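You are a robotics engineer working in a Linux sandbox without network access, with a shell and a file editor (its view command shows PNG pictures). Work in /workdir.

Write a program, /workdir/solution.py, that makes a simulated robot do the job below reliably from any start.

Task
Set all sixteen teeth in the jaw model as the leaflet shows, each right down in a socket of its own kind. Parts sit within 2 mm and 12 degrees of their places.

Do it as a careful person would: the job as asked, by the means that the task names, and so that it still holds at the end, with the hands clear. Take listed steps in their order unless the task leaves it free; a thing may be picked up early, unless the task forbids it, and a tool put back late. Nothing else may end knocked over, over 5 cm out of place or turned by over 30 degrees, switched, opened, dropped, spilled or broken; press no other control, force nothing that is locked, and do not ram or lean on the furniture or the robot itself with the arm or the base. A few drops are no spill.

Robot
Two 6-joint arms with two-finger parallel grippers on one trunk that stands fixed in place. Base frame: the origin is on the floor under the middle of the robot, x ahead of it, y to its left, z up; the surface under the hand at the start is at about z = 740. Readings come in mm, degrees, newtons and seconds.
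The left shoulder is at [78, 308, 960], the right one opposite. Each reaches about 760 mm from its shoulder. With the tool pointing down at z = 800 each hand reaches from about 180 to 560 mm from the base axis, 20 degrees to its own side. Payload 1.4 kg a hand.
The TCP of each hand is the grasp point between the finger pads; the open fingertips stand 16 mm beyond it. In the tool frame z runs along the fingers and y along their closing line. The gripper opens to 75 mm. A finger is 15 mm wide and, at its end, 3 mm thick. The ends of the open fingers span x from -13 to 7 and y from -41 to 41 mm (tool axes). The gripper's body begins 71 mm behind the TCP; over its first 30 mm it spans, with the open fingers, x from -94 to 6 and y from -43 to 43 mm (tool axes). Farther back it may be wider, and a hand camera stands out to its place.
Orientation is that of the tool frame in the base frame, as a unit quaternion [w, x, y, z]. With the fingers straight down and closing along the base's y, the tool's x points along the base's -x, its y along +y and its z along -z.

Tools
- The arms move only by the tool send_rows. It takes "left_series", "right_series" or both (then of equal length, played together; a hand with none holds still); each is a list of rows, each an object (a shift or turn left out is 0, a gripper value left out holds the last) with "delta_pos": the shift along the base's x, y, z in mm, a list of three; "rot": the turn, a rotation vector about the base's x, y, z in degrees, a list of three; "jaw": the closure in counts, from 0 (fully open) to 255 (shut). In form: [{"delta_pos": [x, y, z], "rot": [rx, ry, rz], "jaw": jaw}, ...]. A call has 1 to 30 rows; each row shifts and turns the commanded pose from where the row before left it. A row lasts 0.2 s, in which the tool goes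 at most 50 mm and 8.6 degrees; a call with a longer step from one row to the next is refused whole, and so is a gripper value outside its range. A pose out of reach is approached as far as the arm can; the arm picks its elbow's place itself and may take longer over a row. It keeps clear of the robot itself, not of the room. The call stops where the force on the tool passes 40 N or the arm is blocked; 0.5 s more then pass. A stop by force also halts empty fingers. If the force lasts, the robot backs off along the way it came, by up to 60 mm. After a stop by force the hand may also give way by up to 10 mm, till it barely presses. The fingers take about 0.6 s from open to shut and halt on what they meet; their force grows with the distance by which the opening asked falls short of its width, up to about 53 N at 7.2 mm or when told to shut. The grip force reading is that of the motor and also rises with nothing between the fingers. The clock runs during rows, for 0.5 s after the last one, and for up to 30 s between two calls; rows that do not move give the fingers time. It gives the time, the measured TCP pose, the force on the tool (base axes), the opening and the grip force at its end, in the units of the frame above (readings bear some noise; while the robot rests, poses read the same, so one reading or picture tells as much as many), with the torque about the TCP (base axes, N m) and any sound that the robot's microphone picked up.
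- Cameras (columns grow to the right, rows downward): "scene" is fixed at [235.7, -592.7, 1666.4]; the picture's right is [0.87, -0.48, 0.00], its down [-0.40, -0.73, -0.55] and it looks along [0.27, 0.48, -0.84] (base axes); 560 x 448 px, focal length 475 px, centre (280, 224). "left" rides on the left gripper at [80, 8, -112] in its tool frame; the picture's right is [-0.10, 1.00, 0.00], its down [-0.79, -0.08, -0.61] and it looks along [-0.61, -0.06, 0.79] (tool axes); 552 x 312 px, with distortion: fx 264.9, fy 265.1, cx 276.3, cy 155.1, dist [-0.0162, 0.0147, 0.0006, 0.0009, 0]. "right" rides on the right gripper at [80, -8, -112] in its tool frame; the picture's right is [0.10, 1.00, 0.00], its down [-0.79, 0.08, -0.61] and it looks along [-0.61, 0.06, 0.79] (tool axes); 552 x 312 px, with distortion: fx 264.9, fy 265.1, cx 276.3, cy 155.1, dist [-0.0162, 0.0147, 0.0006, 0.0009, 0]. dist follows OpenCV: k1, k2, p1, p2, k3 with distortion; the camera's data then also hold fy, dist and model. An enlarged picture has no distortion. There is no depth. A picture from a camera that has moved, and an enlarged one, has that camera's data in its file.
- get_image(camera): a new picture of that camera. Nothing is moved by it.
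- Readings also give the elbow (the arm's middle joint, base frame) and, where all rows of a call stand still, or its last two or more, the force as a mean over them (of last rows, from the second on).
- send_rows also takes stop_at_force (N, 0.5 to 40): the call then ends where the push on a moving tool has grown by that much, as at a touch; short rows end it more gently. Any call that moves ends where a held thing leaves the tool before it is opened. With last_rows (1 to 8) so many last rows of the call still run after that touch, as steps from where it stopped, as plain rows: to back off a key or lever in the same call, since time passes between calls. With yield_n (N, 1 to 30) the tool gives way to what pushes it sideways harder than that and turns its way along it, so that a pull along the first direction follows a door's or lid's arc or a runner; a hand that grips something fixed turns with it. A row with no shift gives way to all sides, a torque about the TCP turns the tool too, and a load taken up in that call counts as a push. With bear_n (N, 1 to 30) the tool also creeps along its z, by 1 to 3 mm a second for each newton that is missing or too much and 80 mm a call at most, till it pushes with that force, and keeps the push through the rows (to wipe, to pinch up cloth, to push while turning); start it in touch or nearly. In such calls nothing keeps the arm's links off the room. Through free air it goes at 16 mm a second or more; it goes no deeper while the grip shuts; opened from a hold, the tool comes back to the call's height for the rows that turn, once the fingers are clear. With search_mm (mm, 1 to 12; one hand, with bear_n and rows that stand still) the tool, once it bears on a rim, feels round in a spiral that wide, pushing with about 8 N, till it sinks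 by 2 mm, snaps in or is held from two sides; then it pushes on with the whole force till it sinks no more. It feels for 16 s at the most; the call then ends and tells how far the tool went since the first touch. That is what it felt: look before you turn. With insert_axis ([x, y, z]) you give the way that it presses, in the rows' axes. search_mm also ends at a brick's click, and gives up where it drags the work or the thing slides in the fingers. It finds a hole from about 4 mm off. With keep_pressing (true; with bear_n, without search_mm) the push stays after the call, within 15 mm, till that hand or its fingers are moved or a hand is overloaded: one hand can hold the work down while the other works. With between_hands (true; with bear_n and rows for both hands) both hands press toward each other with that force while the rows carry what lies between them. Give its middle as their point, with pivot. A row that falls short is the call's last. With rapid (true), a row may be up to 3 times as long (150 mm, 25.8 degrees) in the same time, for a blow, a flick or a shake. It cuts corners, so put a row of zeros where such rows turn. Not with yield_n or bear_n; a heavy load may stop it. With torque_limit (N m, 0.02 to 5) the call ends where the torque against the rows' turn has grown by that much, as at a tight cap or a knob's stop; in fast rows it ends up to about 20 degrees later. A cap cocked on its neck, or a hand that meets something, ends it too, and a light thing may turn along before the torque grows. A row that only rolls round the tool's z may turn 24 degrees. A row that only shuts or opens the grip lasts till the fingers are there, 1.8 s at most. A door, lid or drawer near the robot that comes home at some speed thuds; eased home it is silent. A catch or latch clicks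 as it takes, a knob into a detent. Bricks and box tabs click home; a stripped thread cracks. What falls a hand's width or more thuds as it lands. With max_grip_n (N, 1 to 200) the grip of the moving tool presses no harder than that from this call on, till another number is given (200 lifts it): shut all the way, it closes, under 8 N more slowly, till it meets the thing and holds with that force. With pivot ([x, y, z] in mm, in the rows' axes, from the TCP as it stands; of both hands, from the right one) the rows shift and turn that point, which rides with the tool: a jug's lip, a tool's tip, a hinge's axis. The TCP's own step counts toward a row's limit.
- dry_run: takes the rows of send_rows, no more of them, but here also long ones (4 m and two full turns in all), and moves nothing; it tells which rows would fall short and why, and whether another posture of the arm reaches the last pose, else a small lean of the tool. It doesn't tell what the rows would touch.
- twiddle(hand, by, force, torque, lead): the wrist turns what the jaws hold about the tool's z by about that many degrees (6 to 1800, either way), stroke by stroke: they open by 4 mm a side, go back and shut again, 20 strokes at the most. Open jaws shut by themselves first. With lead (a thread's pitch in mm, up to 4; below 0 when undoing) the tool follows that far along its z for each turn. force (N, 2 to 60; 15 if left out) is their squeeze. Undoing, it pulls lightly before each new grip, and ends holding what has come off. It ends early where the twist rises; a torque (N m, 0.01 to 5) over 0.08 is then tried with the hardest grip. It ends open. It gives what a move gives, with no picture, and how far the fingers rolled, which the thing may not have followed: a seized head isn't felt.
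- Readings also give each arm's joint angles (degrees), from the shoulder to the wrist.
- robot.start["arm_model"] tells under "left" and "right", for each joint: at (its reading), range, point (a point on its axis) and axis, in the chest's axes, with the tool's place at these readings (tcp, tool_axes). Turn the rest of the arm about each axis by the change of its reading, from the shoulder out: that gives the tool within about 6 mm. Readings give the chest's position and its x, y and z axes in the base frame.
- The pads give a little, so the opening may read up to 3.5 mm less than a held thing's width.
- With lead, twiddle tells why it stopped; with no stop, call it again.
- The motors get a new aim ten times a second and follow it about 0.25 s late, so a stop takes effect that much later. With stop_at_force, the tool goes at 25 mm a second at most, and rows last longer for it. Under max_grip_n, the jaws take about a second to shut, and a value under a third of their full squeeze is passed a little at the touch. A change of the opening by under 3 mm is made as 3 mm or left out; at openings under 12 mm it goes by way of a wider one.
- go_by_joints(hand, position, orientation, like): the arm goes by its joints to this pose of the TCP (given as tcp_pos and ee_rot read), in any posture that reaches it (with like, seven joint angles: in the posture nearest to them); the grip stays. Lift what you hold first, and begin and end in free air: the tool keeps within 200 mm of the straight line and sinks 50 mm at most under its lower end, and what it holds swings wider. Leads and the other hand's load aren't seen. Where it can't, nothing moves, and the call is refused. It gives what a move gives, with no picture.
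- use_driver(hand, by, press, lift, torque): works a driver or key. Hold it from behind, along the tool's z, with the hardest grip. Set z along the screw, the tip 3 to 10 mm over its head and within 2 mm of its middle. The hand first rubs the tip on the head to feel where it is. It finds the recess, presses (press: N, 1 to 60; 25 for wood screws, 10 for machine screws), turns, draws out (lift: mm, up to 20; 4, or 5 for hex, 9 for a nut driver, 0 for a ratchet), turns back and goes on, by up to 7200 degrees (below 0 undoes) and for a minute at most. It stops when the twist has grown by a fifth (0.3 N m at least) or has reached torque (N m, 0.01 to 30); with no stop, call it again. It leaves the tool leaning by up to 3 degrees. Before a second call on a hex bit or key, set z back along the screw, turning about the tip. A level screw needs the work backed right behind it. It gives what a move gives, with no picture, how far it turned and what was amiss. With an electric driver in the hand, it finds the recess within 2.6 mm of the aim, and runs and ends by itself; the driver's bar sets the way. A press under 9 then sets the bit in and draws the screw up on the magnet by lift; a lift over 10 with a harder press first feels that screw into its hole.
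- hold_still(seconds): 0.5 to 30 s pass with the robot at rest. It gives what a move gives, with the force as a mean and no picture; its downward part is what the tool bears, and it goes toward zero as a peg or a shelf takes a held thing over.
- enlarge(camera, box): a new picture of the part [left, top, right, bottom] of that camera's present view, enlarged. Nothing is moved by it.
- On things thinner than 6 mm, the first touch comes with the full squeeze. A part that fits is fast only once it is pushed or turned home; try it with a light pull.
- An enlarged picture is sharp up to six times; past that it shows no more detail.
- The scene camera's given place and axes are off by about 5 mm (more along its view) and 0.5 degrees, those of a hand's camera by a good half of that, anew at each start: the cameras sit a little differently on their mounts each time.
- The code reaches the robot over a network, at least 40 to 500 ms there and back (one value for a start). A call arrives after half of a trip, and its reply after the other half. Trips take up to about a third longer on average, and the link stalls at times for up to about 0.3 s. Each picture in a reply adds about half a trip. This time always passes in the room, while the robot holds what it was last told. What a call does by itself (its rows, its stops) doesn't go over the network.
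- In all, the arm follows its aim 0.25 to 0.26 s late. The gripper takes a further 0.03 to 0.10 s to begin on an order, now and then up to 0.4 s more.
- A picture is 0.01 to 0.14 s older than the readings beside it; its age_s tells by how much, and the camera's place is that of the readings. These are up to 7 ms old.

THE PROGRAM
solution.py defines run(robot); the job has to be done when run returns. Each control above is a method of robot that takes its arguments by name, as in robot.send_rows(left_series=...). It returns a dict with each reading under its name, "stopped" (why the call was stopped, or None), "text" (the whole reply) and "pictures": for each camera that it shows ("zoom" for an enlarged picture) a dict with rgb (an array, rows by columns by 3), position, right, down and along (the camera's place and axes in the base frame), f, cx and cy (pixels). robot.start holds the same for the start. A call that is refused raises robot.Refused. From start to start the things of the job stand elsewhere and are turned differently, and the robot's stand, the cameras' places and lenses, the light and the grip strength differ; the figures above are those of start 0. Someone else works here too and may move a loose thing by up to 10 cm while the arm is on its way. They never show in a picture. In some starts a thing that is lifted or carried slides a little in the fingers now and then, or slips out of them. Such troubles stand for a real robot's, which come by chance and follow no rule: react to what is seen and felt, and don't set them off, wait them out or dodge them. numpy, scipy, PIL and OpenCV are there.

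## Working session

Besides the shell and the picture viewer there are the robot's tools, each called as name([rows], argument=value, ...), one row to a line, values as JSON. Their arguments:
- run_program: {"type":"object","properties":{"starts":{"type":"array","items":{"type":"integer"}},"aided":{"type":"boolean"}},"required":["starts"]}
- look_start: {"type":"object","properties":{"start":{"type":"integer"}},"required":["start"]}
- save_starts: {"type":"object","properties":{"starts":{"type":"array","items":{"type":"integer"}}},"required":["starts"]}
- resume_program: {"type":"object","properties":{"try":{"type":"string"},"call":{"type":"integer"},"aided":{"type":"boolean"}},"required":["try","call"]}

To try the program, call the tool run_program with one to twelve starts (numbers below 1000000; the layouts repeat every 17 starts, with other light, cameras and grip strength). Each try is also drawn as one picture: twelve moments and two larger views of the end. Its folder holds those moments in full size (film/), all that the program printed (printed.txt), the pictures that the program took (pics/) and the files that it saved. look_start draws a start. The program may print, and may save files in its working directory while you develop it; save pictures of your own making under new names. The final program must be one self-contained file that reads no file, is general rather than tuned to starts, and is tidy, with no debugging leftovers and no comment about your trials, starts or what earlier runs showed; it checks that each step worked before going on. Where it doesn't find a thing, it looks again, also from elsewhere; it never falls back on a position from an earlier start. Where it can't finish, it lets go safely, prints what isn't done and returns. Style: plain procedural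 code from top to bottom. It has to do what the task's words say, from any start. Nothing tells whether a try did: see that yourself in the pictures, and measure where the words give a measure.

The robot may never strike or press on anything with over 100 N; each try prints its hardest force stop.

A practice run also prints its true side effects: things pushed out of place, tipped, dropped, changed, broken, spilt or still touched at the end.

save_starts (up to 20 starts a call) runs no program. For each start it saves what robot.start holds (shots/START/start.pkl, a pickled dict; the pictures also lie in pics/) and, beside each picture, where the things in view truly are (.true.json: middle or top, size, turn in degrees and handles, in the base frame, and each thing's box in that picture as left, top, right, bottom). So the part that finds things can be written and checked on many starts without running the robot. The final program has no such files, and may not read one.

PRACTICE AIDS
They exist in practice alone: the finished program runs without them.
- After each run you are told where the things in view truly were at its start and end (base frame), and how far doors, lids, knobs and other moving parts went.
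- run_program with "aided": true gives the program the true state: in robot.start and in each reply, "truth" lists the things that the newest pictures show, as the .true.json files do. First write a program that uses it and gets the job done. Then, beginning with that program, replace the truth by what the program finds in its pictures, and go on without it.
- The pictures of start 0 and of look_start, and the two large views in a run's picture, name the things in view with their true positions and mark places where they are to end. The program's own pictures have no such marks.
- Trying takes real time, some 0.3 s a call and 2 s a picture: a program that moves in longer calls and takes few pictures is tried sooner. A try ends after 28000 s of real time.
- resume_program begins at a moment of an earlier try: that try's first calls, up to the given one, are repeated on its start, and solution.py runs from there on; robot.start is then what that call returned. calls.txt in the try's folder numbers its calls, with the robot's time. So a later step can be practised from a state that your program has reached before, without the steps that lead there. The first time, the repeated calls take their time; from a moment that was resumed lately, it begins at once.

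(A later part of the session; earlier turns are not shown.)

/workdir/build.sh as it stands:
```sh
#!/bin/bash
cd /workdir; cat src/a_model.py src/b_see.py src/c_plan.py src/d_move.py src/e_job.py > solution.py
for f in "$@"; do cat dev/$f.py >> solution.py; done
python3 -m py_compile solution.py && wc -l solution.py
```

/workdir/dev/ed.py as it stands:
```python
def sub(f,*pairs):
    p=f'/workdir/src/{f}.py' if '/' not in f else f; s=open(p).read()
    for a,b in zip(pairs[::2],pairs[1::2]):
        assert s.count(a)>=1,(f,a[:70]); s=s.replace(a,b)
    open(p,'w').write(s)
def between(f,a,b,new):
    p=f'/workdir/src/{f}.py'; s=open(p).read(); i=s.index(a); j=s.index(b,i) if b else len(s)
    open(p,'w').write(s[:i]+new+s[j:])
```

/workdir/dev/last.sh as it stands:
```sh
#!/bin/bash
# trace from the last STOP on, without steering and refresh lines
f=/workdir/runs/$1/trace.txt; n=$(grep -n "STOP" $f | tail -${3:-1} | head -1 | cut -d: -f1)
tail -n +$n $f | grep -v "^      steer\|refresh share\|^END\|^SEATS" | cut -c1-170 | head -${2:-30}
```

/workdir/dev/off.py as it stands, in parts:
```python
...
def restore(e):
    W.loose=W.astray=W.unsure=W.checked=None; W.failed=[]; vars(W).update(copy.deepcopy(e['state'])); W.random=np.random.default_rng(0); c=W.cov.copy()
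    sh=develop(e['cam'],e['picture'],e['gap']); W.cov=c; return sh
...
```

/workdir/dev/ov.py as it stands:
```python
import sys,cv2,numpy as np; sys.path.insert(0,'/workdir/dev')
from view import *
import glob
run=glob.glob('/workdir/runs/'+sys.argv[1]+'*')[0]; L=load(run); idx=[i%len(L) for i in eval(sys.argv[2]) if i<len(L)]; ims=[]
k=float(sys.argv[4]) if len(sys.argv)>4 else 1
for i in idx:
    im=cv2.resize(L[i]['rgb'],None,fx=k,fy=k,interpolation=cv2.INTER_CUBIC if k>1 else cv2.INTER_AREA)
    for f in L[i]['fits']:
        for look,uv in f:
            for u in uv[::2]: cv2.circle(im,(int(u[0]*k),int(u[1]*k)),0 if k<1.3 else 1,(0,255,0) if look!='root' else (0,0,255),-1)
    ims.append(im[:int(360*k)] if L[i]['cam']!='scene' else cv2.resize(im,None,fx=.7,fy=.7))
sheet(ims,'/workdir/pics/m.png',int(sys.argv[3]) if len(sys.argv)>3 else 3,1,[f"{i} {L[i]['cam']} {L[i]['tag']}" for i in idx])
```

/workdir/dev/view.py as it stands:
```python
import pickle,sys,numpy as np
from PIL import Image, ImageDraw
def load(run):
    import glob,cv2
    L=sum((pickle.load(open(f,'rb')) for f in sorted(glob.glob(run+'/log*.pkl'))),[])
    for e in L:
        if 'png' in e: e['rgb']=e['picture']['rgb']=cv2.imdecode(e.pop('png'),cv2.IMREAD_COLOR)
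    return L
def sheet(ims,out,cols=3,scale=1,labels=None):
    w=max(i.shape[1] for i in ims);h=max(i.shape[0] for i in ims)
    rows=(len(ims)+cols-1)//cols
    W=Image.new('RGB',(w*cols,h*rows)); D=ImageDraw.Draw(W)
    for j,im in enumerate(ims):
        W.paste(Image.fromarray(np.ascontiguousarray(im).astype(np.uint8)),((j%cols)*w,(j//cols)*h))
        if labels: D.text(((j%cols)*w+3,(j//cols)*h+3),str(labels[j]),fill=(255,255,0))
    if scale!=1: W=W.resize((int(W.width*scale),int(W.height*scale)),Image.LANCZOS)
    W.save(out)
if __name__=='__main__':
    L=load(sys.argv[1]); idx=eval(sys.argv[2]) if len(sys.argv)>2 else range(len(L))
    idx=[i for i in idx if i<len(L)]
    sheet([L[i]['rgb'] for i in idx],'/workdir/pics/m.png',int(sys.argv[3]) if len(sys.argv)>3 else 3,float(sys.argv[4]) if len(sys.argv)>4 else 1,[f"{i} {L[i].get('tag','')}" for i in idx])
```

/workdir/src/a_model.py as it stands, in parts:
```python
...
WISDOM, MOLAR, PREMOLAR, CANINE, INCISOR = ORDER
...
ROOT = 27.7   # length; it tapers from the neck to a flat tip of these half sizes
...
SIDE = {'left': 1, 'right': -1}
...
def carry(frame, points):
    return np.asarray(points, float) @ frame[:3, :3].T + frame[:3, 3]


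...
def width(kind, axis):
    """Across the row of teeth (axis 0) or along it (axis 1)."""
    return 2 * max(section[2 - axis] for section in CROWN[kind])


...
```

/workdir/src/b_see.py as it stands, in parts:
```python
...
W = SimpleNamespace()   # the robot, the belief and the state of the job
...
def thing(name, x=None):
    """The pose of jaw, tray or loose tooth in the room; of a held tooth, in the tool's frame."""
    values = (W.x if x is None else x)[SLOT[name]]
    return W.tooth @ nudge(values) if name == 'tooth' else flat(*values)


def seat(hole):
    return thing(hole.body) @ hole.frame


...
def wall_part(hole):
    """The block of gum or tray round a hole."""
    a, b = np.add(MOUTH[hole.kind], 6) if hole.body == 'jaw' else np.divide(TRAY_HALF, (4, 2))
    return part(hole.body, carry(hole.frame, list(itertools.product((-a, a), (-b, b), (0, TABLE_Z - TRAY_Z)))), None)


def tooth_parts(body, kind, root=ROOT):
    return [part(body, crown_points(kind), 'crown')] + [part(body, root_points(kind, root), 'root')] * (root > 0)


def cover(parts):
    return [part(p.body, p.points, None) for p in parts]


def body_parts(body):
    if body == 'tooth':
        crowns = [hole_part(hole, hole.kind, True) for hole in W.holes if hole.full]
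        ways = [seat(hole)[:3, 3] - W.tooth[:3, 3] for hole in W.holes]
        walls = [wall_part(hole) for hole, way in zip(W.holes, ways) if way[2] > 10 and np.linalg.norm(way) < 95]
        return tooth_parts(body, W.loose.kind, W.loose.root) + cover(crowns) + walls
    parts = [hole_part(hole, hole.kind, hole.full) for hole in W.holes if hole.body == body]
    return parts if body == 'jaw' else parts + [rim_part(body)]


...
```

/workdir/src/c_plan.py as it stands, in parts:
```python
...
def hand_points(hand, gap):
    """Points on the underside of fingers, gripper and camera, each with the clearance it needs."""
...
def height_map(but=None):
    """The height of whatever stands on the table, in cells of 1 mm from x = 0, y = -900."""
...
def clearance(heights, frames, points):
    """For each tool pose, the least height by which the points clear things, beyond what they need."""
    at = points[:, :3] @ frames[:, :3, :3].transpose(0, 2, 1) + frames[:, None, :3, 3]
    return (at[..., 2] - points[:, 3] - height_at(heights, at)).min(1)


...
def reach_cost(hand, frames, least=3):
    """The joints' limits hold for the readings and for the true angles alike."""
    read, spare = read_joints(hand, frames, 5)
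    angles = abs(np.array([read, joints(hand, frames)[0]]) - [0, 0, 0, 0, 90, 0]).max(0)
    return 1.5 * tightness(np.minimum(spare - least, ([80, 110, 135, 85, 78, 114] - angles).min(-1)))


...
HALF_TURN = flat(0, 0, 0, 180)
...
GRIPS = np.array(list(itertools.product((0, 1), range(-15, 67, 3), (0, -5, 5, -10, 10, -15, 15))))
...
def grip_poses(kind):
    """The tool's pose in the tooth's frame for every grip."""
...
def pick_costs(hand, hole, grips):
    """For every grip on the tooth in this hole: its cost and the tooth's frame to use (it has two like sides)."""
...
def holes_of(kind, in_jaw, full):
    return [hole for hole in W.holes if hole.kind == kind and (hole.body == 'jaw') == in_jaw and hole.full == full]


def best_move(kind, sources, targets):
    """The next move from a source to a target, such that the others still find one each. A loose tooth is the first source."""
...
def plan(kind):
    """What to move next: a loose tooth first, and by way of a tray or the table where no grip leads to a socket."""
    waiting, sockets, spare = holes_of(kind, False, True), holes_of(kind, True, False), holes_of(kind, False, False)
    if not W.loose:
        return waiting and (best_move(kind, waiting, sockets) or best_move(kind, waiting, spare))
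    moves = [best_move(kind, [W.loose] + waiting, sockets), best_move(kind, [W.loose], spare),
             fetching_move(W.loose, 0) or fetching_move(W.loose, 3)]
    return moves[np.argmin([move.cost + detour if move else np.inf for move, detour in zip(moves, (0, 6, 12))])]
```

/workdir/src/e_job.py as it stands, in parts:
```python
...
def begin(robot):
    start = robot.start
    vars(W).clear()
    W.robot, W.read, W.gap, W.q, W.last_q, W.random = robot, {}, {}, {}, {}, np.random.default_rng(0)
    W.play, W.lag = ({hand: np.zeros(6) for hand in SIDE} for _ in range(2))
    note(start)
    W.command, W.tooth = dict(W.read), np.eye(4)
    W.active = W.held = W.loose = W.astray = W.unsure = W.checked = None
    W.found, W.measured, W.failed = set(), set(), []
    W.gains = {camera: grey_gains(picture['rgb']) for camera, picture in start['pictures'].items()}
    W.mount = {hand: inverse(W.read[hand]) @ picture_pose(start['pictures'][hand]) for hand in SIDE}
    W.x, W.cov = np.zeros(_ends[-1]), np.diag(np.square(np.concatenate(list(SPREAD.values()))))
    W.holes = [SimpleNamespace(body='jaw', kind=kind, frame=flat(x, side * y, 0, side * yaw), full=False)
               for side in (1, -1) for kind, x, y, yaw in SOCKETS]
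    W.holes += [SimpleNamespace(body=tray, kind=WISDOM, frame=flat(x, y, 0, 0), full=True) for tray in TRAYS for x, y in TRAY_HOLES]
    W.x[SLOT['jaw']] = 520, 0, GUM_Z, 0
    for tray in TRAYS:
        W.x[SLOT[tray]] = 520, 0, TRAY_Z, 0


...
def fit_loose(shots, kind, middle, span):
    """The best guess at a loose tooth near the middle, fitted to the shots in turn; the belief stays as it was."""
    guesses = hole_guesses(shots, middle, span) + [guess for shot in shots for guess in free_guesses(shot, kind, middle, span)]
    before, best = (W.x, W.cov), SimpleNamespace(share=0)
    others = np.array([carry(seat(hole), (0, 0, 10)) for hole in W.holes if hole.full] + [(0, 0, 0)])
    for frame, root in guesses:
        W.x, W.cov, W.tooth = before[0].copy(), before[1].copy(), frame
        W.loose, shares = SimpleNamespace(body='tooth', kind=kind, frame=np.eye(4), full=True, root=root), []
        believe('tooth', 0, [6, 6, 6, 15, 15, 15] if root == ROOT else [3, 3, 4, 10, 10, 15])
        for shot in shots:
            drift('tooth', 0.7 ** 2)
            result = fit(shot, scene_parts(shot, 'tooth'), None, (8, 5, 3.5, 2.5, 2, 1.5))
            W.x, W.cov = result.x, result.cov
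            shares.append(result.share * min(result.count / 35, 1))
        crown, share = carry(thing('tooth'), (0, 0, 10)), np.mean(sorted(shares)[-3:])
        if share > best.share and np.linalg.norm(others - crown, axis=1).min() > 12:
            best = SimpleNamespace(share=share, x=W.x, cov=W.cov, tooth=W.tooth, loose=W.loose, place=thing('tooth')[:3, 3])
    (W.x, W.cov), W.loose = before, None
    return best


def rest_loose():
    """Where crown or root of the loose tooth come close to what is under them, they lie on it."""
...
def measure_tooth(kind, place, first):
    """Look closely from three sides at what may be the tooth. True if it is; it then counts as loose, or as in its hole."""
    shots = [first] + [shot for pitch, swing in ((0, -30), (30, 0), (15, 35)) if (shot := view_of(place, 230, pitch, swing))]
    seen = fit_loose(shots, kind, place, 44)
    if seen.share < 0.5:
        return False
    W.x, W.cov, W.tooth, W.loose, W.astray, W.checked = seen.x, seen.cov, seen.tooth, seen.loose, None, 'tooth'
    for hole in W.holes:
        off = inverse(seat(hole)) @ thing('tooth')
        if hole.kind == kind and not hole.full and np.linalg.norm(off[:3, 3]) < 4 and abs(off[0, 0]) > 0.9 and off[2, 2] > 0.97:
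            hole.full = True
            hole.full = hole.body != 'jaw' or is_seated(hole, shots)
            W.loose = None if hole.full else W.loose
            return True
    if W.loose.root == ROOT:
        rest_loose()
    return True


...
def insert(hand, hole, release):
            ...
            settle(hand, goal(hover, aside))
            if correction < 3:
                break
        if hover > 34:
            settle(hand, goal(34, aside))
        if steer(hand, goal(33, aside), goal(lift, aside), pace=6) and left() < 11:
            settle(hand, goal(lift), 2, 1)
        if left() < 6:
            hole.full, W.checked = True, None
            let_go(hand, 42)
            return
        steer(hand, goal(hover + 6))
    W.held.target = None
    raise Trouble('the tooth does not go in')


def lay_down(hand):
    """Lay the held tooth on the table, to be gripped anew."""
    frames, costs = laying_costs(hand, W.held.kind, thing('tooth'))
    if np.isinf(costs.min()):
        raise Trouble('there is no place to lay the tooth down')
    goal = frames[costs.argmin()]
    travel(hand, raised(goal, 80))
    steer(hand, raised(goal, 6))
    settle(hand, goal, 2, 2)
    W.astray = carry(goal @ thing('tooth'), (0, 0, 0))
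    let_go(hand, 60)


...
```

run_program(starts=[2,3,5,12])

```text
start 2: the program ran to its end; ended at 792 s after 396 calls; force stops 0; side effects: none; picture: runs/022_start2/film.png
truly, at the start (base frame, mm): incisor tooth middle [474.0, -309.0, 776.0], turned -80.0 degrees; incisor tooth middle [503.0, 351.0, 776.0], turned -79.0 degrees; incisor tooth middle [579.0, 306.0, 776.0], turned -79.0 degrees; incisor tooth middle [528.0, -240.0, 776.0], turned -79.0 degrees; canine tooth middle [557.0, 420.0, 778.0], turned -79.0 degrees; canine tooth middle [484.0, -366.0, 778.0], turned -79.0 degrees; premolar tooth middle [514.0, 294.0, 774.0], turned -79.0 degrees; premolar tooth middle [453.0, -195.0, 774.0], turned -79.0 degrees; premolar tooth middle [539.0, -297.0, 774.0], turned -79.0 degrees; premolar tooth middle [589.0, 249.0, 774.0], turned -79.0 degrees; molar tooth middle [492.0, 408.0, 773.0], turned -79.0 degrees; molar tooth middle [549.0, -354.0, 773.0], turned -79.0 degrees; molar tooth middle [463.0, -252.0, 773.0], turned -79.0 degrees; molar tooth middle [568.0, 363.0, 773.0], turned -79.0 degrees; wisdom tooth middle [518.0, -183.0, 772.0], turned -79.0 degrees; wisdom tooth middle [524.0, 237.0, 772.0], turned -79.0 degrees
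truly, at the end (base frame, mm): incisor tooth middle [474.0, -309.0, 776.0], turned -80.0 degrees; incisor tooth middle [503.0, 351.0, 776.0], turned -79.0 degrees; incisor tooth middle [578.0, 306.0, 776.0], turned -79.0 degrees; incisor tooth middle [528.0, -240.0, 776.0], turned -80.0 degrees; canine tooth middle [557.0, 420.0, 778.0], turned -79.0 degrees; canine tooth middle [484.0, -366.0, 778.0], turned -80.0 degrees; premolar tooth middle [514.0, 294.0, 774.0], turned -79.0 degrees; premolar tooth middle [453.0, -195.0, 774.0], turned -80.0 degrees; premolar tooth middle [590.0, -46.0, 814.0], turned -12.0 degrees; premolar tooth middle [579.0, 105.0, 800.0], turned -156.0 degrees; molar tooth middle [608.0, 116.0, 799.0], turned 19.0 degrees; molar tooth middle [654.0, -49.0, 799.0], turned -10.0 degrees; molar tooth middle [618.0, -42.0, 799.0], turned -12.0 degrees; molar tooth middle [643.0, 128.0, 799.0], turned 17.0 degrees; wisdom tooth middle [687.0, -55.0, 798.0], turned -9.0 degrees; wisdom tooth middle [675.0, 137.0, 798.0], turned 15.0 degrees
molar: the tooth slipped from the fingers
molar: the tooth slipped from the fingers
molar: the tooth slipped from the fingers
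premolar: the tooth slipped from the fingers
premolar: the fingers did not close on the tooth
premolar: the tooth slipped from the fingers
Not set: 3 x premolar, 2 x canine, 4 x incisor

start 3: the program ran to its end; ended at 944 s after 444 calls; force stops 0; side effects: none; picture: runs/022_start3/film.png
truly, at the start (base frame, mm): incisor tooth middle [341.0, -401.0, 776.0], turned -116.0 degrees; incisor tooth middle [545.0, 179.0, 776.0], turned -72.0 degrees; incisor tooth middle [625.0, 143.0, 776.0], turned -72.0 degrees; incisor tooth middle [426.0, -378.0, 776.0], turned -116.0 degrees; canine tooth middle [590.0, 254.0, 778.0], turned -72.0 degrees; canine tooth middle [316.0, -453.0, 778.0], turned -116.0 degrees; premolar tooth middle [563.0, 123.0, 774.0], turned -72.0 degrees; premolar tooth middle [392.0, -297.0, 774.0], turned -116.0 degrees; premolar tooth middle [401.0, -430.0, 774.0], turned -116.0 degrees; premolar tooth middle [643.0, 88.0, 774.0], turned -72.0 degrees; molar tooth middle [527.0, 234.0, 773.0], turned -72.0 degrees; molar tooth middle [375.0, -482.0, 773.0], turned -116.0 degrees; molar tooth middle [367.0, -349.0, 773.0], turned -116.0 degrees; molar tooth middle [608.0, 199.0, 773.0], turned -72.0 degrees; wisdom tooth middle [452.0, -326.0, 772.0], turned -116.0 degrees; wisdom tooth middle [580.0, 68.0, 772.0], turned -72.0 degrees
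truly, at the end (base frame, mm): incisor tooth middle [341.0, -401.0, 776.0], turned -116.0 degrees; incisor tooth middle [545.0, 179.0, 776.0], turned -72.0 degrees; incisor tooth middle [625.0, 143.0, 776.0], turned -72.0 degrees; incisor tooth middle [426.0, -378.0, 776.0], turned -116.0 degrees; canine tooth middle [590.0, 254.0, 778.0], turned -72.0 degrees; canine tooth middle [316.0, -453.0, 778.0], turned -116.0 degrees; premolar tooth middle [664.0, 20.0, 748.0], turned -49.0 degrees; premolar tooth middle [392.0, -297.0, 774.0], turned -116.0 degrees; premolar tooth middle [534.0, -196.0, 800.0], turned 146.0 degrees; premolar tooth middle [643.0, 88.0, 774.0], turned -72.0 degrees; molar tooth middle [598.0, -57.0, 799.0], turned -178.0 degrees; molar tooth middle [593.0, -230.0, 799.0], turned -26.0 degrees; molar tooth middle [561.0, -212.0, 799.0], turned -29.0 degrees; molar tooth middle [635.0, -57.0, 799.0], turned -1.0 degrees; wisdom tooth middle [623.0, -244.0, 798.0], turned 151.0 degrees; wisdom tooth middle [668.0, -58.0, 798.0], turned -2.0 degrees
wisdom tooth: the tooth slipped from the fingers
wisdom tooth: the tray 2 does not look as expected
wisdom tooth: the tooth slipped from the fingers
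molar: the tray 2 does not look as expected
molar: the tray 1 does not look as expected
molar: the tooth slipped from the fingers
molar: the tooth slipped from the fingers
premolar: the tooth slipped from the fingers
premolar: the tray 1 does not look as expected
premolar: the tooth slipped from the fingers
Not set: 3 x premolar, 2 x canine, 4 x incisor

start 5: the program ran to its end; ended at 1051 s after 572 calls; force stops 0; side effects: none; picture: runs/022_start5/film.png
truly, at the start (base frame, mm): incisor tooth middle [496.0, -308.0, 776.0], turned -81.0 degrees; incisor tooth middle [521.0, 378.0, 776.0], turned -63.0 degrees; incisor tooth middle [606.0, 355.0, 776.0], turned -63.0 degrees; incisor tooth middle [552.0, -241.0, 776.0], turned -81.0 degrees; canine tooth middle [554.0, 459.0, 778.0], turned -63.0 degrees; canine tooth middle [505.0, -365.0, 778.0], turned -81.0 degrees; premolar tooth middle [547.0, 326.0, 774.0], turned -63.0 degrees; premolar tooth middle [478.0, -194.0, 774.0], turned -81.0 degrees; premolar tooth middle [561.0, -298.0, 774.0], turned -81.0 degrees; premolar tooth middle [632.0, 303.0, 774.0], turned -63.0 degrees; molar tooth middle [495.0, 429.0, 773.0], turned -63.0 degrees; molar tooth middle [570.0, -355.0, 773.0], turned -81.0 degrees; molar tooth middle [487.0, -251.0, 773.0], turned -81.0 degrees; molar tooth middle [580.0, 407.0, 773.0], turned -63.0 degrees; wisdom tooth middle [543.0, -183.0, 772.0], turned -81.0 degrees; wisdom tooth middle [573.0, 274.0, 772.0], turned -63.0 degrees
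truly, at the end (base frame, mm): incisor tooth middle [496.0, -308.0, 776.0], turned -81.0 degrees; incisor tooth middle [525.0, 378.0, 776.0], turned -61.0 degrees; incisor tooth middle [336.0, 180.0, 746.0], turned -57.0 degrees; incisor tooth middle [552.0, -241.0, 776.0], turned -81.0 degrees; canine tooth middle [513.0, 94.0, 805.0], turned -138.0 degrees; canine tooth middle [517.0, -2.0, 804.0], turned -35.0 degrees; premolar tooth middle [534.0, 108.0, 800.0], turned -151.0 degrees; premolar tooth middle [539.0, -14.0, 800.0], turned 156.0 degrees; premolar tooth middle [561.0, -23.0, 800.0], turned -19.0 degrees; premolar tooth middle [555.0, 119.0, 800.0], turned 22.0 degrees; molar tooth middle [584.0, 128.0, 799.0], turned 17.0 degrees; molar tooth middle [591.0, -31.0, 799.0], turned -13.0 degrees; molar tooth middle [627.0, -38.0, 799.0], turned -11.0 degrees; molar tooth middle [619.0, 139.0, 799.0], turned 15.0 degrees; wisdom tooth middle [660.0, -44.0, 798.0], turned -10.0 degrees; wisdom tooth middle [651.0, 148.0, 798.0], turned 15.0 degrees
molar: the tooth slipped from the fingers
molar: the jaw does not look as expected
molar: the tooth slipped from the fingers
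premolar: the tooth slipped from the fingers
canine: the tray 1 does not look as expected
canine: the tooth slipped from the fingers
canine: the tooth slipped from the fingers
incisor: the tooth slipped from the fingers
Not set: 4 x incisor

start 12: the program ran to its end; ended at 2260 s after 1156 calls; force stops 0; side effects: none; picture: runs/022_start12/film.png
truly, at the start (base frame, mm): incisor tooth middle [430.0, -304.0, 776.0], turned -105.0 degrees; incisor tooth middle [514.0, 291.0, 776.0], turned -94.0 degrees; incisor tooth middle [576.0, 228.0, 776.0], turned -94.0 degrees; incisor tooth middle [508.0, -265.0, 776.0], turned -105.0 degrees; canine tooth middle [585.0, 344.0, 778.0], turned -94.0 degrees; canine tooth middle [415.0, -361.0, 778.0], turned -105.0 degrees; premolar tooth middle [510.0, 233.0, 774.0], turned -94.0 degrees; premolar tooth middle [459.0, -192.0, 774.0], turned -105.0 degrees; premolar tooth middle [494.0, -321.0, 774.0], turned -105.0 degrees; premolar tooth middle [572.0, 170.0, 774.0], turned -94.0 degrees; molar tooth middle [519.0, 349.0, 773.0], turned -94.0 degrees; molar tooth middle [479.0, -377.0, 773.0], turned -105.0 degrees; molar tooth middle [444.0, -248.0, 773.0], turned -105.0 degrees; molar tooth middle [580.0, 286.0, 773.0], turned -94.0 degrees; wisdom tooth middle [523.0, -209.0, 772.0], turned -105.0 degrees; wisdom tooth middle [506.0, 175.0, 772.0], turned -94.0 degrees
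truly, at the end (base frame, mm): incisor tooth middle [430.0, -304.0, 776.0], turned -105.0 degrees; incisor tooth middle [493.0, -17.0, 802.0], turned -83.0 degrees; incisor tooth middle [325.0, 103.0, 746.0], turned -17.0 degrees; incisor tooth middle [499.0, 23.0, 802.0], turned -116.0 degrees; canine tooth middle [513.0, 41.0, 804.0], turned -143.0 degrees; canine tooth middle [513.0, -55.0, 804.0], turned 142.0 degrees; premolar tooth middle [535.0, 54.0, 800.0], turned 26.0 degrees; premolar tooth middle [556.0, -78.0, 800.0], turned 160.0 degrees; premolar tooth middle [557.0, 63.0, 800.0], turned 20.0 degrees; premolar tooth middle [534.0, -68.0, 800.0], turned -27.0 degrees; molar tooth middle [586.0, 72.0, 799.0], turned -165.0 degrees; molar tooth middle [621.0, -97.0, 799.0], turned 167.0 degrees; molar tooth middle [585.0, -87.0, 799.0], turned 164.0 degrees; molar tooth middle [622.0, 81.0, 799.0], turned 13.0 degrees; wisdom tooth middle [654.0, -104.0, 798.0], turned 167.0 degrees; wisdom tooth middle [655.0, 88.0, 798.0], turned 12.0 degrees
wisdom tooth: the tooth slipped from the fingers
wisdom tooth: the tray 2 does not look as expected
wisdom tooth: the jaw does not look as expected
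wisdom tooth: the jaw does not look as expected
molar: the tooth slipped from the fingers
molar: the jaw does not look as expected
molar: the tooth slipped from the fingers
molar: the tooth slipped from the fingers
molar: the tooth slipped from the fingers
molar: the jaw does not look as expected
premolar: the tray 1 does not look as expected
premolar: the tooth slipped from the fingers
premolar: the jaw does not look as expected
premolar: the jaw does not look as expected
premolar: the tooth slipped from the fingers
canine: the tooth slipped from the fingers
incisor: the tooth slipped from the fingers
incisor: the jaw does not look as expected
incisor: the jaw does not look as expected
incisor: the tooth slipped from the fingers
Not set: 2 x incisor
```

```bash
cd /workdir; for s in 2 3 5 12; do echo "== $s"; dev/last.sh 022_start$s 100 | grep -v "loose pics \[[0-9]*\] share 0.[0-4]" | head -24; done
```

```text
== 2
   STOP stopped in row 1: the held thing left the tool time: 755.3 left_tcp_pos: [172.6, 500.2, 1008.3] left_ee_rot: [0.001, -0.498, 0.867, 0.002] left_wrist_force: [1.2,
  TROUBLE in insert: the tooth slipped from the fingers (call 383)
  BACK_OFF [0.0s call 385] 
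   loose pics [109] share 0.57 [516.56  -8.98 766.32] root 27.7 [1.2s]
   loose pics [109, 110, 111, 112] share 0.66 [526.55 -21.73 766.69] root 27.7 [5.2s]
  MEASURE_TOOTH [5.6s call 394] True at [516.56  -8.98 766.32] -> [527.45 -20.   763.61] axis [ 0.69 -0.69  0.23] loose True
  FIND_TOOTH [6.9s call 394] True
  PLAN [1.3s call 394] 
== 3
   STOP stopped in row 1: the held thing left the tool time: 888.7 left_tcp_pos: [456.2, -9.6, 930.7] left_ee_rot: [0.278, 0.151, 0.949, -0.018] left_wrist_force: [0.3, 0
  TROUBLE in insert: the tooth slipped from the fingers (call 426)
  BACK_OFF [0.0s call 427] 
   loose pics [125] share 0.60 [ 467.68 -143.7   766.03] root 27.7 [1.9s]
   loose pics [125, 126, 127, 128] share 0.64 [ 489.47 -181.33  766.6 ] root 27.7 [4.4s]
  MEASURE_TOOTH [4.9s call 442] True at [ 467.68 -143.7   766.03] -> [ 489.47 -181.33  766.6 ] axis [-0.59  0.8   0.1 ] loose True
  FIND_TOOTH [8.8s call 442] True
  PLAN [1.2s call 442] 
== 5
   STOP stopped in row 1: the held thing left the tool time: 1017.1 left_tcp_pos: [452.6, 116.2, 901.8] left_ee_rot: [0.293, 0.475, 0.806, -0.198] left_wrist_force: [-3.4
  TROUBLE in insert: the tooth slipped from the fingers (call 560)
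  BACK_OFF [0.0s call 561] 
   loose pics [146] share 0.57 [485.44  95.91 760.98] root 27.7 [1.1s]
   loose pics [146, 147, 148, 149] share 0.65 [511.91 122.3  761.48] root 27.7 [5.5s]
  MEASURE_TOOTH [5.9s call 570] True at [485.44  95.91 760.98] -> [511.91 122.3  761.48] axis [-0.77 -0.64  0.01] loose True
  FIND_TOOTH [7.2s call 570] True
  PLAN [1.4s call 570] 
== 12
   STOP stopped in row 1: the held thing left the tool time: 1484.0 left_tcp_pos: [500.0, 105.1, 938.2] left_ee_rot: [0.135, 0.598, 0.784, -0.097] left_wrist_force: [5.2,
  TROUBLE in insert: the tooth slipped from the fingers (call 758)
  BACK_OFF [0.0s call 759] 
   loose pics [222] share 0.95 [530.87 111.73 760.47] root 27.7 [1.1s]
   loose pics [222, 223, 224, 225] share 0.91 [530.33 110.42 760.43] root 27.7 [5.3s]
  MEASURE_TOOTH [5.9s call 768] True at [530.87 111.73 760.47] -> [530.79 110.37 759.33] axis [ 0.05 -0.99  0.11] loose True
  FIND_TOOTH [7.1s call 768] True
  PLAN [0.9s call 768] 
PICK call 768 t 1503.8 left loose(root 27.7) -> None grip rot [ 3.21 56.32  0.65] open 28 cost 1.2 seat [530.79 110.37 759.33] axis [ 0.05 -0.99  0.11] -> None
  LAY_DOWN [0.1s call 783] [325.   100.   757.02]
   loose pics [228] share 0.96 [320.06  99.96 745.8 ] root 27.7 [1.2s]
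   loose pics [228, 229, 230, 231] share 0.96 [320.31 100.11 745.49] root 27.7 [2.8s]
  MEASURE_TOOTH [3.1s call 792] True at [320.06  99.96 745.8 ] -> [320.09 100.07 745.91] axis [ 0.76 -0.64  0.12] loose True
  FIND_TOOTH [4.4s call 792] True
  PLAN [1.2s call 792] 
PICK call 792 t 1558.8 left loose(root 27.7) -> None grip rot [ 4.26 97.07  3.9 ] open 28 cost 0.1 seat [320.09 100.07 745.91] axis [ 0.76 -0.64  0.12] -> None
  LAY_DOWN [0.1s call 806] [325.   100.   749.08]
   loose pics [234] share 0.96 [324.79 100.54 745.04] root 27.7 [1.2s]
   loose pics [234, 235, 236, 237] share 0.95 [325.43  99.58 745.07] root 27.7 [3.0s]
  MEASURE_TOOTH [3.2s call 815] True at [324.79 100.54 745.04] -> [324.89  99.54 745.91] axis [ 0.76 -0.63  0.13] loose True
  FIND_TOOTH [4.6s call 815] True
  PLAN [1.2s call 815] 
PICK call 815 t 1603.5 left loose(root 27.7) -> None grip rot [ 6.22 97.19  2.7 ] open 28 cost 0.1 seat [324.89  99.54 745.91] axis [ 0.76 -0.63  0.13] -> None
  LAY_DOWN [0.1s call 830] [325.   100.   750.22]
```

```bash
cd /workdir && cat > dev/t46.py <<'E'
exec(open('/workdir/dev/off.py').read())
L=load('/workdir/runs/022_start12')
for i in (232,238,250):
    sh=restore(L[i]); kind=INCISOR
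    print(L[i]['tag'],thing('tooth'))
    waiting, sockets, spare = holes_of(kind, False, True), holes_of(kind, True, False), holes_of(kind, False, False)
    for m in (best_move(kind, [W.loose] + waiting, sockets), best_move(kind, [W.loose], spare)): print(m and (m.hand,m.cost,m.opening))
    grips=grip_poses(kind)
    for hand in SIDE:
        c,f=pick_costs(hand,W.loose,grips); k=np.argsort(c)[:5]; print(hand,[(GRIPS[j].tolist(),round(c[j],1)) for j in k])
    hand='left'; heights=height_map(W.loose)
    for axis in (0,1):
      for flip in (np.eye(4),HALF_TURN):
        for p in (45,54,60,66):
            j=np.nonzero((GRIPS==[axis,p,0]).all(1))[0]; fr=seat(W.loose)@flip@grips[j]; pts=hand_points(hand,width(kind,axis)+10)
            cl=[clearance(heights,fr,pts[w])[0].round(1) for w in (pts[:,2]>-5,pts[:,2]<=-5)]
            if min(cl)>-15: print(axis,p,fr[0,:3,2],fr[0,:3,1],reach_cost(hand,fr),cl)
E
python3 dev/t46.py
```

```text
track [[  0.09   0.64   0.76 320.09]
 [ -0.08   0.77  -0.64 100.07]
 [ -0.99  -0.     0.12 745.91]
 [  0.     0.     0.     1.  ]]
('right', np.float64(16.591563047954093), np.float64(28.0))
('right', np.float64(17.483604827851057), np.float64(28.0))
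left [([0, 66, 0], np.float64(17.0)), ([0, 63, 0], np.float64(18.9)), ([0, 60, 0], np.float64(21.1)), ([0, 66, 5], np.float64(27.1)), ([0, 66, -5], np.float64(27.6))]
right [([0, 57, 0], np.float64(14.0)), ([0, 54, 0], np.float64(15.4)), ([0, 51, 0], np.float64(16.7)), ([0, 66, 0], np.float64(16.9)), ([0, 48, 0], np.float64(17.9))]
0 45 [-0.47  0.39 -0.79] [ 0.64  0.77 -0.  ] [inf] [np.float64(-2.2), np.float64(-2.7)]
0 54 [-0.37  0.31 -0.88] [ 0.64  0.77 -0.  ] [inf] [np.float64(-1.8), np.float64(9.3)]
0 60 [-0.3   0.25 -0.92] [ 0.64  0.77 -0.  ] [0.23] [np.float64(-1.4), np.float64(12.7)]
0 66 [-0.22  0.18 -0.96] [ 0.64  0.77 -0.  ] [0.02] [np.float64(-1.0), np.float64(16.0)]
track [[  0.12   0.63   0.76 324.89]
 [ -0.06   0.77  -0.63  99.54]
 [ -0.99   0.03   0.13 745.91]
 [  0.     0.     0.     1.  ]]
('right', np.float64(19.738683265431533), np.float64(28.0))
('right', np.float64(21.09560664550711), np.float64(28.0))
left [([0, 66, 0], np.float64(20.6)), ([0, 66, -5], np.float64(22.5)), ([0, 63, 0], np.float64(22.5)), ([0, 63, -5], np.float64(24.3)), ([0, 60, 0], np.float64(24.8))]
right [([0, 57, 0], np.float64(17.6)), ([0, 57, -5], np.float64(18.8)), ([0, 54, 0], np.float64(19.1)), ([0, 54, -5], np.float64(19.9)), ([0, 51, 0], np.float64(20.4))]
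0 45 [-0.46  0.41 -0.79] [0.63 0.77 0.03] [inf] [np.float64(-2.7), np.float64(-3.6)]
0 54 [-0.35  0.33 -0.88] [0.63 0.77 0.03] [inf] [np.float64(-2.3), np.float64(8.8)]
0 60 [-0.28  0.27 -0.92] [0.63 0.77 0.03] [0.28] [np.float64(-1.9), np.float64(12.2)]
0 66 [-0.2   0.2  -0.96] [0.63 0.77 0.03] [0.02] [np.float64(-1.4), np.float64(15.5)]
track [[  0.1    0.69   0.72 325.07]
 [ -0.07   0.72  -0.69 100.48]
 [ -0.99   0.02   0.13 745.96]
 [  0.     0.     0.     1.  ]]
('right', np.float64(18.361647966904425), np.float64(28.0))
('right', np.float64(19.251853711714997), np.float64(28.0))
left [([0, 66, 0], np.float64(18.7)), ([0, 63, 0], np.float64(20.7)), ([0, 60, 0], np.float64(22.9)), ([0, 66, -5], np.float64(24.1)), ([0, 63, -5], np.float64(25.9))]
right [([0, 57, 0], np.float64(15.8)), ([0, 54, 0], np.float64(17.2)), ([0, 51, 0], np.float64(18.5)), ([0, 66, 0], np.float64(18.7)), ([0, 48, 0], np.float64(19.7))]
0 45 [-0.43  0.43 -0.79] [0.69 0.72 0.02] [inf] [np.float64(-2.5), np.float64(-4.1)]
0 54 [-0.34  0.34 -0.88] [0.69 0.72 0.02] [inf] [np.float64(-2.0), np.float64(9.1)]
0 60 [-0.27  0.28 -0.92] [0.69 0.72 0.02] [0.27] [np.float64(-1.7), np.float64(12.5)]
0 66 [-0.2   0.21 -0.96] [0.69 0.72 0.02] [0.02] [np.float64(-1.2), np.float64(15.8)]
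```

```bash
cd /workdir && cat > /tmp/e.py <<'E'
exec(open('/workdir/dev/ed.py').read())
sub('b_see',"""        ways = [seat(hole)[:3, 3] - W.tooth[:3, 3] for hole in W.holes]
        walls = [wall_part(hole) for hole, way in zip(W.holes, ways) if way[2] > 10 and np.linalg.norm(way) < 95]
        return tooth_parts(body, W.loose.kind, W.loose.root) + cover(crowns) + walls""",
"""        return tooth_parts(body, W.loose.kind, W.loose.root) + cover(crowns) + W.loose.walls""")
sub('c_plan',"zip(moves, (0, 6, 12))","zip(moves, (0, 6, 15 + 25 * W.times_laid))")
sub('e_job',"full=True, root=root), []","full=True, root=root, walls=[]), []",
"""    if W.loose.root == ROOT:
        rest_loose()
    return True""","""        if off[2, 3] < -10 and np.linalg.norm(off[:3, 3]) < 95:
            W.loose.walls.append(wall_part(hole))
    if W.loose.root == ROOT:
        rest_loose()
    return True""",
"W.found, W.measured, W.failed = set(), set(), []","W.found, W.measured, W.failed, W.times_laid = set(), set(), [], 0",
"hole.full, W.checked = True, None","hole.full, W.checked, W.times_laid = True, None, 0",
"""    W.astray = carry(goal @ thing('tooth'), (0, 0, 0))
""","""    W.astray = carry(goal @ thing('tooth'), (0, 0, 0))
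    W.times_laid += 1
""")
E
python3 /tmp/e.py; sed -i 's/W.failed=\[\]; vars/W.failed=[]; W.times_laid=0; vars/' dev/off.py; ./build.sh hooks e5 e9
```

```text
1563 solution.py
```

run_program(starts=[2,3,5,12])

```text
start 2: the program ran to its end; ended at 1501 s after 755 calls; force stops 0; side effects: none; picture: runs/023_start2/film.png
truly, at the start (base frame, mm): incisor tooth middle [474.0, -309.0, 776.0], turned -80.0 degrees; incisor tooth middle [503.0, 351.0, 776.0], turned -79.0 degrees; incisor tooth middle [579.0, 306.0, 776.0], turned -79.0 degrees; incisor tooth middle [528.0, -240.0, 776.0], turned -79.0 degrees; canine tooth middle [557.0, 420.0, 778.0], turned -79.0 degrees; canine tooth middle [484.0, -366.0, 778.0], turned -79.0 degrees; premolar tooth middle [514.0, 294.0, 774.0], turned -79.0 degrees; premolar tooth middle [453.0, -195.0, 774.0], turned -79.0 degrees; premolar tooth middle [539.0, -297.0, 774.0], turned -79.0 degrees; premolar tooth middle [589.0, 249.0, 774.0], turned -79.0 degrees; molar tooth middle [492.0, 408.0, 773.0], turned -79.0 degrees; molar tooth middle [549.0, -354.0, 773.0], turned -79.0 degrees; molar tooth middle [463.0, -252.0, 773.0], turned -79.0 degrees; molar tooth middle [568.0, 363.0, 773.0], turned -79.0 degrees; wisdom tooth middle [518.0, -183.0, 772.0], turned -79.0 degrees; wisdom tooth middle [524.0, 237.0, 772.0], turned -79.0 degrees
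truly, at the end (base frame, mm): incisor tooth middle [519.0, 41.0, 802.0], turned 86.0 degrees; incisor tooth middle [528.0, 1.0, 802.0], turned -61.0 degrees; incisor tooth middle [521.0, 20.0, 802.0], turned -78.0 degrees; incisor tooth middle [524.0, 62.0, 802.0], turned 68.0 degrees; canine tooth middle [537.0, 80.0, 804.0], turned -139.0 degrees; canine tooth middle [544.0, -16.0, 804.0], turned 146.0 degrees; premolar tooth middle [557.0, 95.0, 800.0], turned 30.0 degrees; premolar tooth middle [588.0, -36.0, 800.0], turned 163.0 degrees; premolar tooth middle [565.0, -27.0, 800.0], turned -23.0 degrees; premolar tooth middle [579.0, 105.0, 800.0], turned 23.0 degrees; molar tooth middle [643.0, 128.0, 799.0], turned -163.0 degrees; molar tooth middle [654.0, -50.0, 799.0], turned -8.0 degrees; molar tooth middle [618.0, -42.0, 799.0], turned -12.0 degrees; molar tooth middle [608.0, 116.0, 799.0], turned 19.0 degrees; wisdom tooth middle [687.0, -55.0, 798.0], turned -7.0 degrees; wisdom tooth middle [675.0, 137.0, 798.0], turned 16.0 degrees
molar: the tooth slipped from the fingers
molar: the tooth slipped from the fingers
molar: the tooth slipped from the fingers
premolar: the tooth slipped from the fingers
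premolar: the tooth slipped from the fingers
canine: the tooth slipped from the fingers
canine: the jaw does not look as expected
incisor: the jaw does not look as expected
incisor: the tooth slipped from the fingers
incisor: the jaw does not look as expected
All sixteen teeth are set.

start 3: the program ran to its end; ended at 555 s after 231 calls; force stops 0; side effects: none; picture: runs/023_start3/film.png
truly, at the start (base frame, mm): incisor tooth middle [341.0, -401.0, 776.0], turned -116.0 degrees; incisor tooth middle [545.0, 179.0, 776.0], turned -72.0 degrees; incisor tooth middle [625.0, 143.0, 776.0], turned -72.0 degrees; incisor tooth middle [426.0, -378.0, 776.0], turned -116.0 degrees; canine tooth middle [590.0, 254.0, 778.0], turned -72.0 degrees; canine tooth middle [316.0, -453.0, 778.0], turned -116.0 degrees; premolar tooth middle [563.0, 123.0, 774.0], turned -72.0 degrees; premolar tooth middle [392.0, -297.0, 774.0], turned -116.0 degrees; premolar tooth middle [401.0, -430.0, 774.0], turned -116.0 degrees; premolar tooth middle [643.0, 88.0, 774.0], turned -72.0 degrees; molar tooth middle [527.0, 234.0, 773.0], turned -72.0 degrees; molar tooth middle [375.0, -482.0, 773.0], turned -116.0 degrees; molar tooth middle [367.0, -349.0, 773.0], turned -116.0 degrees; molar tooth middle [608.0, 199.0, 773.0], turned -72.0 degrees; wisdom tooth middle [452.0, -326.0, 772.0], turned -116.0 degrees; wisdom tooth middle [580.0, 68.0, 772.0], turned -72.0 degrees
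truly, at the end (base frame, mm): incisor tooth middle [341.0, -401.0, 776.0], turned -116.0 degrees; incisor tooth middle [545.0, 179.0, 776.0], turned -72.0 degrees; incisor tooth middle [625.0, 143.0, 776.0], turned -72.0 degrees; incisor tooth middle [426.0, -378.0, 776.0], turned -116.0 degrees; canine tooth middle [590.0, 254.0, 778.0], turned -72.0 degrees; canine tooth middle [316.0, -453.0, 778.0], turned -116.0 degrees; premolar tooth middle [563.0, 123.0, 774.0], turned -72.0 degrees; premolar tooth middle [392.0, -297.0, 774.0], turned -116.0 degrees; premolar tooth middle [401.0, -430.0, 774.0], turned -116.0 degrees; premolar tooth middle [643.0, 88.0, 774.0], turned -72.0 degrees; molar tooth middle [527.0, 234.0, 773.0], turned -72.0 degrees; molar tooth middle [375.0, -482.0, 773.0], turned -116.0 degrees; molar tooth middle [367.0, -349.0, 773.0], turned -116.0 degrees; molar tooth middle [608.0, 199.0, 773.0], turned -72.0 degrees; wisdom tooth middle [706.0, -370.0, 751.0], turned 172.0 degrees; wisdom tooth middle [668.0, -58.0, 798.0], turned -1.0 degrees
wisdom tooth: the tooth slipped from the fingers
wisdom tooth: the tray 2 does not look as expected
wisdom tooth: the tooth slipped from the fingers
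Not set: 1 x wisdom tooth, 4 x molar, 4 x premolar, 2 x canine, 4 x incisor

start 5: the program ran to its end; ended at 2062 s after 1015 calls; force stops 0; side effects: none; picture: runs/023_start5/film.png
truly, at the start (base frame, mm): incisor tooth middle [496.0, -308.0, 776.0], turned -81.0 degrees; incisor tooth middle [521.0, 378.0, 776.0], turned -63.0 degrees; incisor tooth middle [606.0, 355.0, 776.0], turned -63.0 degrees; incisor tooth middle [552.0, -241.0, 776.0], turned -81.0 degrees; canine tooth middle [554.0, 459.0, 778.0], turned -63.0 degrees; canine tooth middle [505.0, -365.0, 778.0], turned -81.0 degrees; premolar tooth middle [547.0, 326.0, 774.0], turned -63.0 degrees; premolar tooth middle [478.0, -194.0, 774.0], turned -81.0 degrees; premolar tooth middle [561.0, -298.0, 774.0], turned -81.0 degrees; premolar tooth middle [632.0, 303.0, 774.0], turned -63.0 degrees; molar tooth middle [495.0, 429.0, 773.0], turned -63.0 degrees; molar tooth middle [570.0, -355.0, 773.0], turned -81.0 degrees; molar tooth middle [487.0, -251.0, 773.0], turned -81.0 degrees; molar tooth middle [580.0, 407.0, 773.0], turned -63.0 degrees; wisdom tooth middle [543.0, -183.0, 772.0], turned -81.0 degrees; wisdom tooth middle [573.0, 274.0, 772.0], turned -63.0 degrees
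truly, at the end (base frame, mm): incisor tooth middle [495.0, 55.0, 802.0], turned -95.0 degrees; incisor tooth middle [496.0, 34.0, 802.0], turned 101.0 degrees; incisor tooth middle [502.0, 15.0, 802.0], turned -66.0 degrees; incisor tooth middle [499.0, 76.0, 802.0], turned 67.0 degrees; canine tooth middle [517.0, -2.0, 804.0], turned 145.0 degrees; canine tooth middle [513.0, 94.0, 804.0], turned 40.0 degrees; premolar tooth middle [534.0, 108.0, 800.0], turned -151.0 degrees; premolar tooth middle [539.0, -14.0, 800.0], turned 156.0 degrees; premolar tooth middle [561.0, -23.0, 800.0], turned -17.0 degrees; premolar tooth middle [555.0, 118.0, 800.0], turned 22.0 degrees; molar tooth middle [584.0, 128.0, 799.0], turned 18.0 degrees; molar tooth middle [591.0, -30.0, 799.0], turned 167.0 degrees; molar tooth middle [627.0, -38.0, 799.0], turned -11.0 degrees; molar tooth middle [619.0, 139.0, 799.0], turned 16.0 degrees; wisdom tooth middle [660.0, -44.0, 798.0], turned -10.0 degrees; wisdom tooth middle [651.0, 148.0, 798.0], turned 15.0 degrees
molar: the tooth slipped from the fingers
molar: the jaw does not look as expected
molar: the tooth slipped from the fingers
premolar: the tooth slipped from the fingers
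canine: the tray 2 does not look as expected
canine: the tooth slipped from the fingers
incisor: the tooth slipped from the fingers
incisor: the tooth slipped from the fingers
incisor: the tooth slipped from the fingers
incisor: the fingers did not close on the tooth
incisor: the tooth does not look as expected
incisor: the tooth does not look as expected
incisor: the fingers did not close on the tooth
incisor: the tooth does not look as expected
incisor: the tooth does not look as expected
incisor: the jaw does not look as expected
All sixteen teeth are set.

start 12: the program ran to its end; ended at 447 s after 168 calls; force stops 0; side effects: none; picture: runs/023_start12/film.png
truly, at the start (base frame, mm): incisor tooth middle [430.0, -304.0, 776.0], turned -105.0 degrees; incisor tooth middle [514.0, 291.0, 776.0], turned -94.0 degrees; incisor tooth middle [576.0, 228.0, 776.0], turned -94.0 degrees; incisor tooth middle [508.0, -265.0, 776.0], turned -105.0 degrees; canine tooth middle [585.0, 344.0, 778.0], turned -94.0 degrees; canine tooth middle [415.0, -361.0, 778.0], turned -105.0 degrees; premolar tooth middle [510.0, 233.0, 774.0], turned -94.0 degrees; premolar tooth middle [459.0, -192.0, 774.0], turned -105.0 degrees; premolar tooth middle [494.0, -321.0, 774.0], turned -105.0 degrees; premolar tooth middle [572.0, 170.0, 774.0], turned -94.0 degrees; molar tooth middle [519.0, 349.0, 773.0], turned -94.0 degrees; molar tooth middle [479.0, -377.0, 773.0], turned -105.0 degrees; molar tooth middle [444.0, -248.0, 773.0], turned -105.0 degrees; molar tooth middle [580.0, 286.0, 773.0], turned -94.0 degrees; wisdom tooth middle [523.0, -209.0, 772.0], turned -105.0 degrees; wisdom tooth middle [506.0, 175.0, 772.0], turned -94.0 degrees
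truly, at the end (base frame, mm): incisor tooth middle [430.0, -304.0, 776.0], turned -105.0 degrees; incisor tooth middle [514.0, 291.0, 776.0], turned -94.0 degrees; incisor tooth middle [576.0, 228.0, 776.0], turned -94.0 degrees; incisor tooth middle [508.0, -265.0, 776.0], turned -105.0 degrees; canine tooth middle [585.0, 344.0, 778.0], turned -94.0 degrees; canine tooth middle [415.0, -361.0, 778.0], turned -105.0 degrees; premolar tooth middle [510.0, 233.0, 774.0], turned -94.0 degrees; premolar tooth middle [459.0, -192.0, 774.0], turned -105.0 degrees; premolar tooth middle [494.0, -321.0, 774.0], turned -105.0 degrees; premolar tooth middle [572.0, 170.0, 774.0], turned -94.0 degrees; molar tooth middle [519.0, 349.0, 773.0], turned -94.0 degrees; molar tooth middle [479.0, -377.0, 773.0], turned -105.0 degrees; molar tooth middle [444.0, -248.0, 773.0], turned -105.0 degrees; molar tooth middle [580.0, 286.0, 773.0], turned -94.0 degrees; wisdom tooth middle [595.0, -90.0, 812.0], turned -83.0 degrees; wisdom tooth middle [506.0, 175.0, 772.0], turned -94.0 degrees
wisdom tooth: the tooth slipped from the fingers
Not set: 2 x wisdom tooth, 4 x molar, 4 x premolar, 2 x canine, 4 x incisor
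```

```bash
cd /workdir; for s in 3 12; do echo "== $s"; dev/last.sh 023_start$s 100 | grep -v "loose pics \[[0-9]*\] share 0.[0-3]" | head -24; done
```

```text
== 3
   STOP stopped in row 1: the held thing left the tool time: 286.3 left_tcp_pos: [172.0, 499.5, 1009.4] left_ee_rot: [0.0, -0.498, 0.867, 0.001] left_wrist_force: [0.8, 0
  TROUBLE in insert: the tooth slipped from the fingers (call 133)
  BACK_OFF [0.0s call 134] 
   loose pics [43] share 0.47 [ 485.2  -103.97  799.86] root 0 [1.4s]
   loose pics [44] share 0.44 [495.86 -85.52 801.1 ] root 0 [1.5s]
   loose pics [45] share 0.41 [ 491.11 -210.    815.44] root 27.7 [1.4s]
   loose pics [46] share 0.54 [ 526.1  -197.36  798.37] root 0 [1.3s]
   loose pics [46, 47, 48, 49] share 0.30 [ 527.48 -236.75  808.23] root 27.7 [1.3s]
  MEASURE_TOOTH [1.7s call 149] False at [ 526.1  -197.36  798.37] -> 
   loose pics [50] share 0.48 [691.02 -67.34 832.1 ] root 27.7 [1.2s]
   loose pics [52] share 0.42 [690.56 -63.81 834.14] root 27.7 [1.2s]
   loose pics [53] share 0.47 [512.19 -72.38 799.01] root 0 [1.0s]
   loose pics [54] share 0.43 [535.   -62.28 798.44] root 0 [1.4s]
   loose pics [55] share 0.43 [692.83 -66.94 830.08] root 27.7 [0.8s]
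   loose pics [59] share 0.42 [ 506.84 -182.37  797.87] root 0 [1.4s]
   loose pics [61] share 0.51 [559.03 -56.64 797.91] root 0 [2.1s]
   loose pics [61, 62, 63, 64] share 0.36 [536.74 -62.49 791.16] root 0 [1.0s]
  MEASURE_TOOTH [1.3s call 184] False at [559.03 -56.64 797.91] -> 
   loose pics [66] share 0.51 [495.   -83.21 799.16] root 0 [1.5s]
   loose pics [66, 67, 68, 69] share 0.37 [ 465.25 -110.16  768.1 ] root 27.7 [2.6s]
  MEASURE_TOOTH [3.0s call 196] False at [495.   -83.21 799.16] -> 
   loose pics [70] share 0.54 [533.92 -61.39 796.4 ] root 0 [1.4s]
   loose pics [70, 71, 72, 73] share 0.25 [545.93 -37.03 817.83] root 27.7 [0.6s]
  MEASURE_TOOTH [0.9s call 209] False at [533.92 -61.39 796.4 ] -> 
== 12
   STOP stopped in row 1: the held thing left the tool time: 127.5 left_tcp_pos: [171.1, 500.7, 1009.4] left_ee_rot: [0.002, -0.499, 0.867, -0.001] left_wrist_force: [0.2
  TROUBLE in insert: the tooth slipped from the fingers (call 58)
  BACK_OFF [0.0s call 59] 
   loose pics [22] share 0.45 [631.55 -75.17 765.99] root 27.7 [1.4s]
   loose pics [23] share 0.43 [666.4  -71.42 752.51] root 27.7 [1.5s]
   loose pics [24] share 0.40 [595.73  32.17 814.08] root 27.7 [1.9s]
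   loose pics [25] share 0.43 [690.35 -19.16 809.19] root 8 [1.9s]
   loose pics [28] share 0.46 [ 648.93 -124.28  759.9 ] root 27.7 [1.7s]
   loose pics [29] share 0.53 [766.51  92.41 763.61] root 27.7 [1.9s]
   loose pics [29] share 0.49 [785.21  88.73 751.15] root 27.7 [0.4s]
  MEASURE_TOOTH [0.5s call 80] False at [766.51  92.41 763.61] -> 
   loose pics [30] share 0.56 [690.41 -16.7  815.35] root 27.7 [1.8s]
   loose pics [30, 31, 32, 33] share 0.26 [689.91 -18.36 814.87] root 27.7 [2.1s]
  MEASURE_TOOTH [2.9s call 90] False at [690.41 -16.7  815.35] -> 
   loose pics [34] share 0.52 [479.66  -8.81 752.83] root 27.7 [1.1s]
   loose pics [34, 35, 36, 37] share 0.31 [475.7   -5.83 758.68] root 27.7 [3.2s]
  MEASURE_TOOTH [4.0s call 103] False at [479.66  -8.81 752.83] -> 
   loose pics [38] share 0.79 [629.93 -52.91 766.44] root 27.7 [1.1s]
   loose pics [38, 39, 40, 41] share 0.35 [634.27 -52.67 763.28] root 27.7 [4.5s]
  MEASURE_TOOTH [5.3s call 111] False at [629.93 -52.91 766.44] -> 
   loose pics [42] share 0.51 [619.36 -52.34 769.9 ] root 27.7 [1.1s]
   loose pics [42, 43, 44, 45] share 0.29 [600.83 -97.39 759.58] root 27.7 [4.0s]
  MEASURE_TOOTH [4.7s call 119] False at [619.36 -52.34 769.9 ] -> 
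   loose pics [46] share 0.51 [490.34  21.36 753.4 ] root 27.7 [1.2s]
```

```bash
cd /workdir && python3 dev/ov.py 023_start12 "[22,23,25,38,39,40]" 3 0.8
```

```text
(no output)
```

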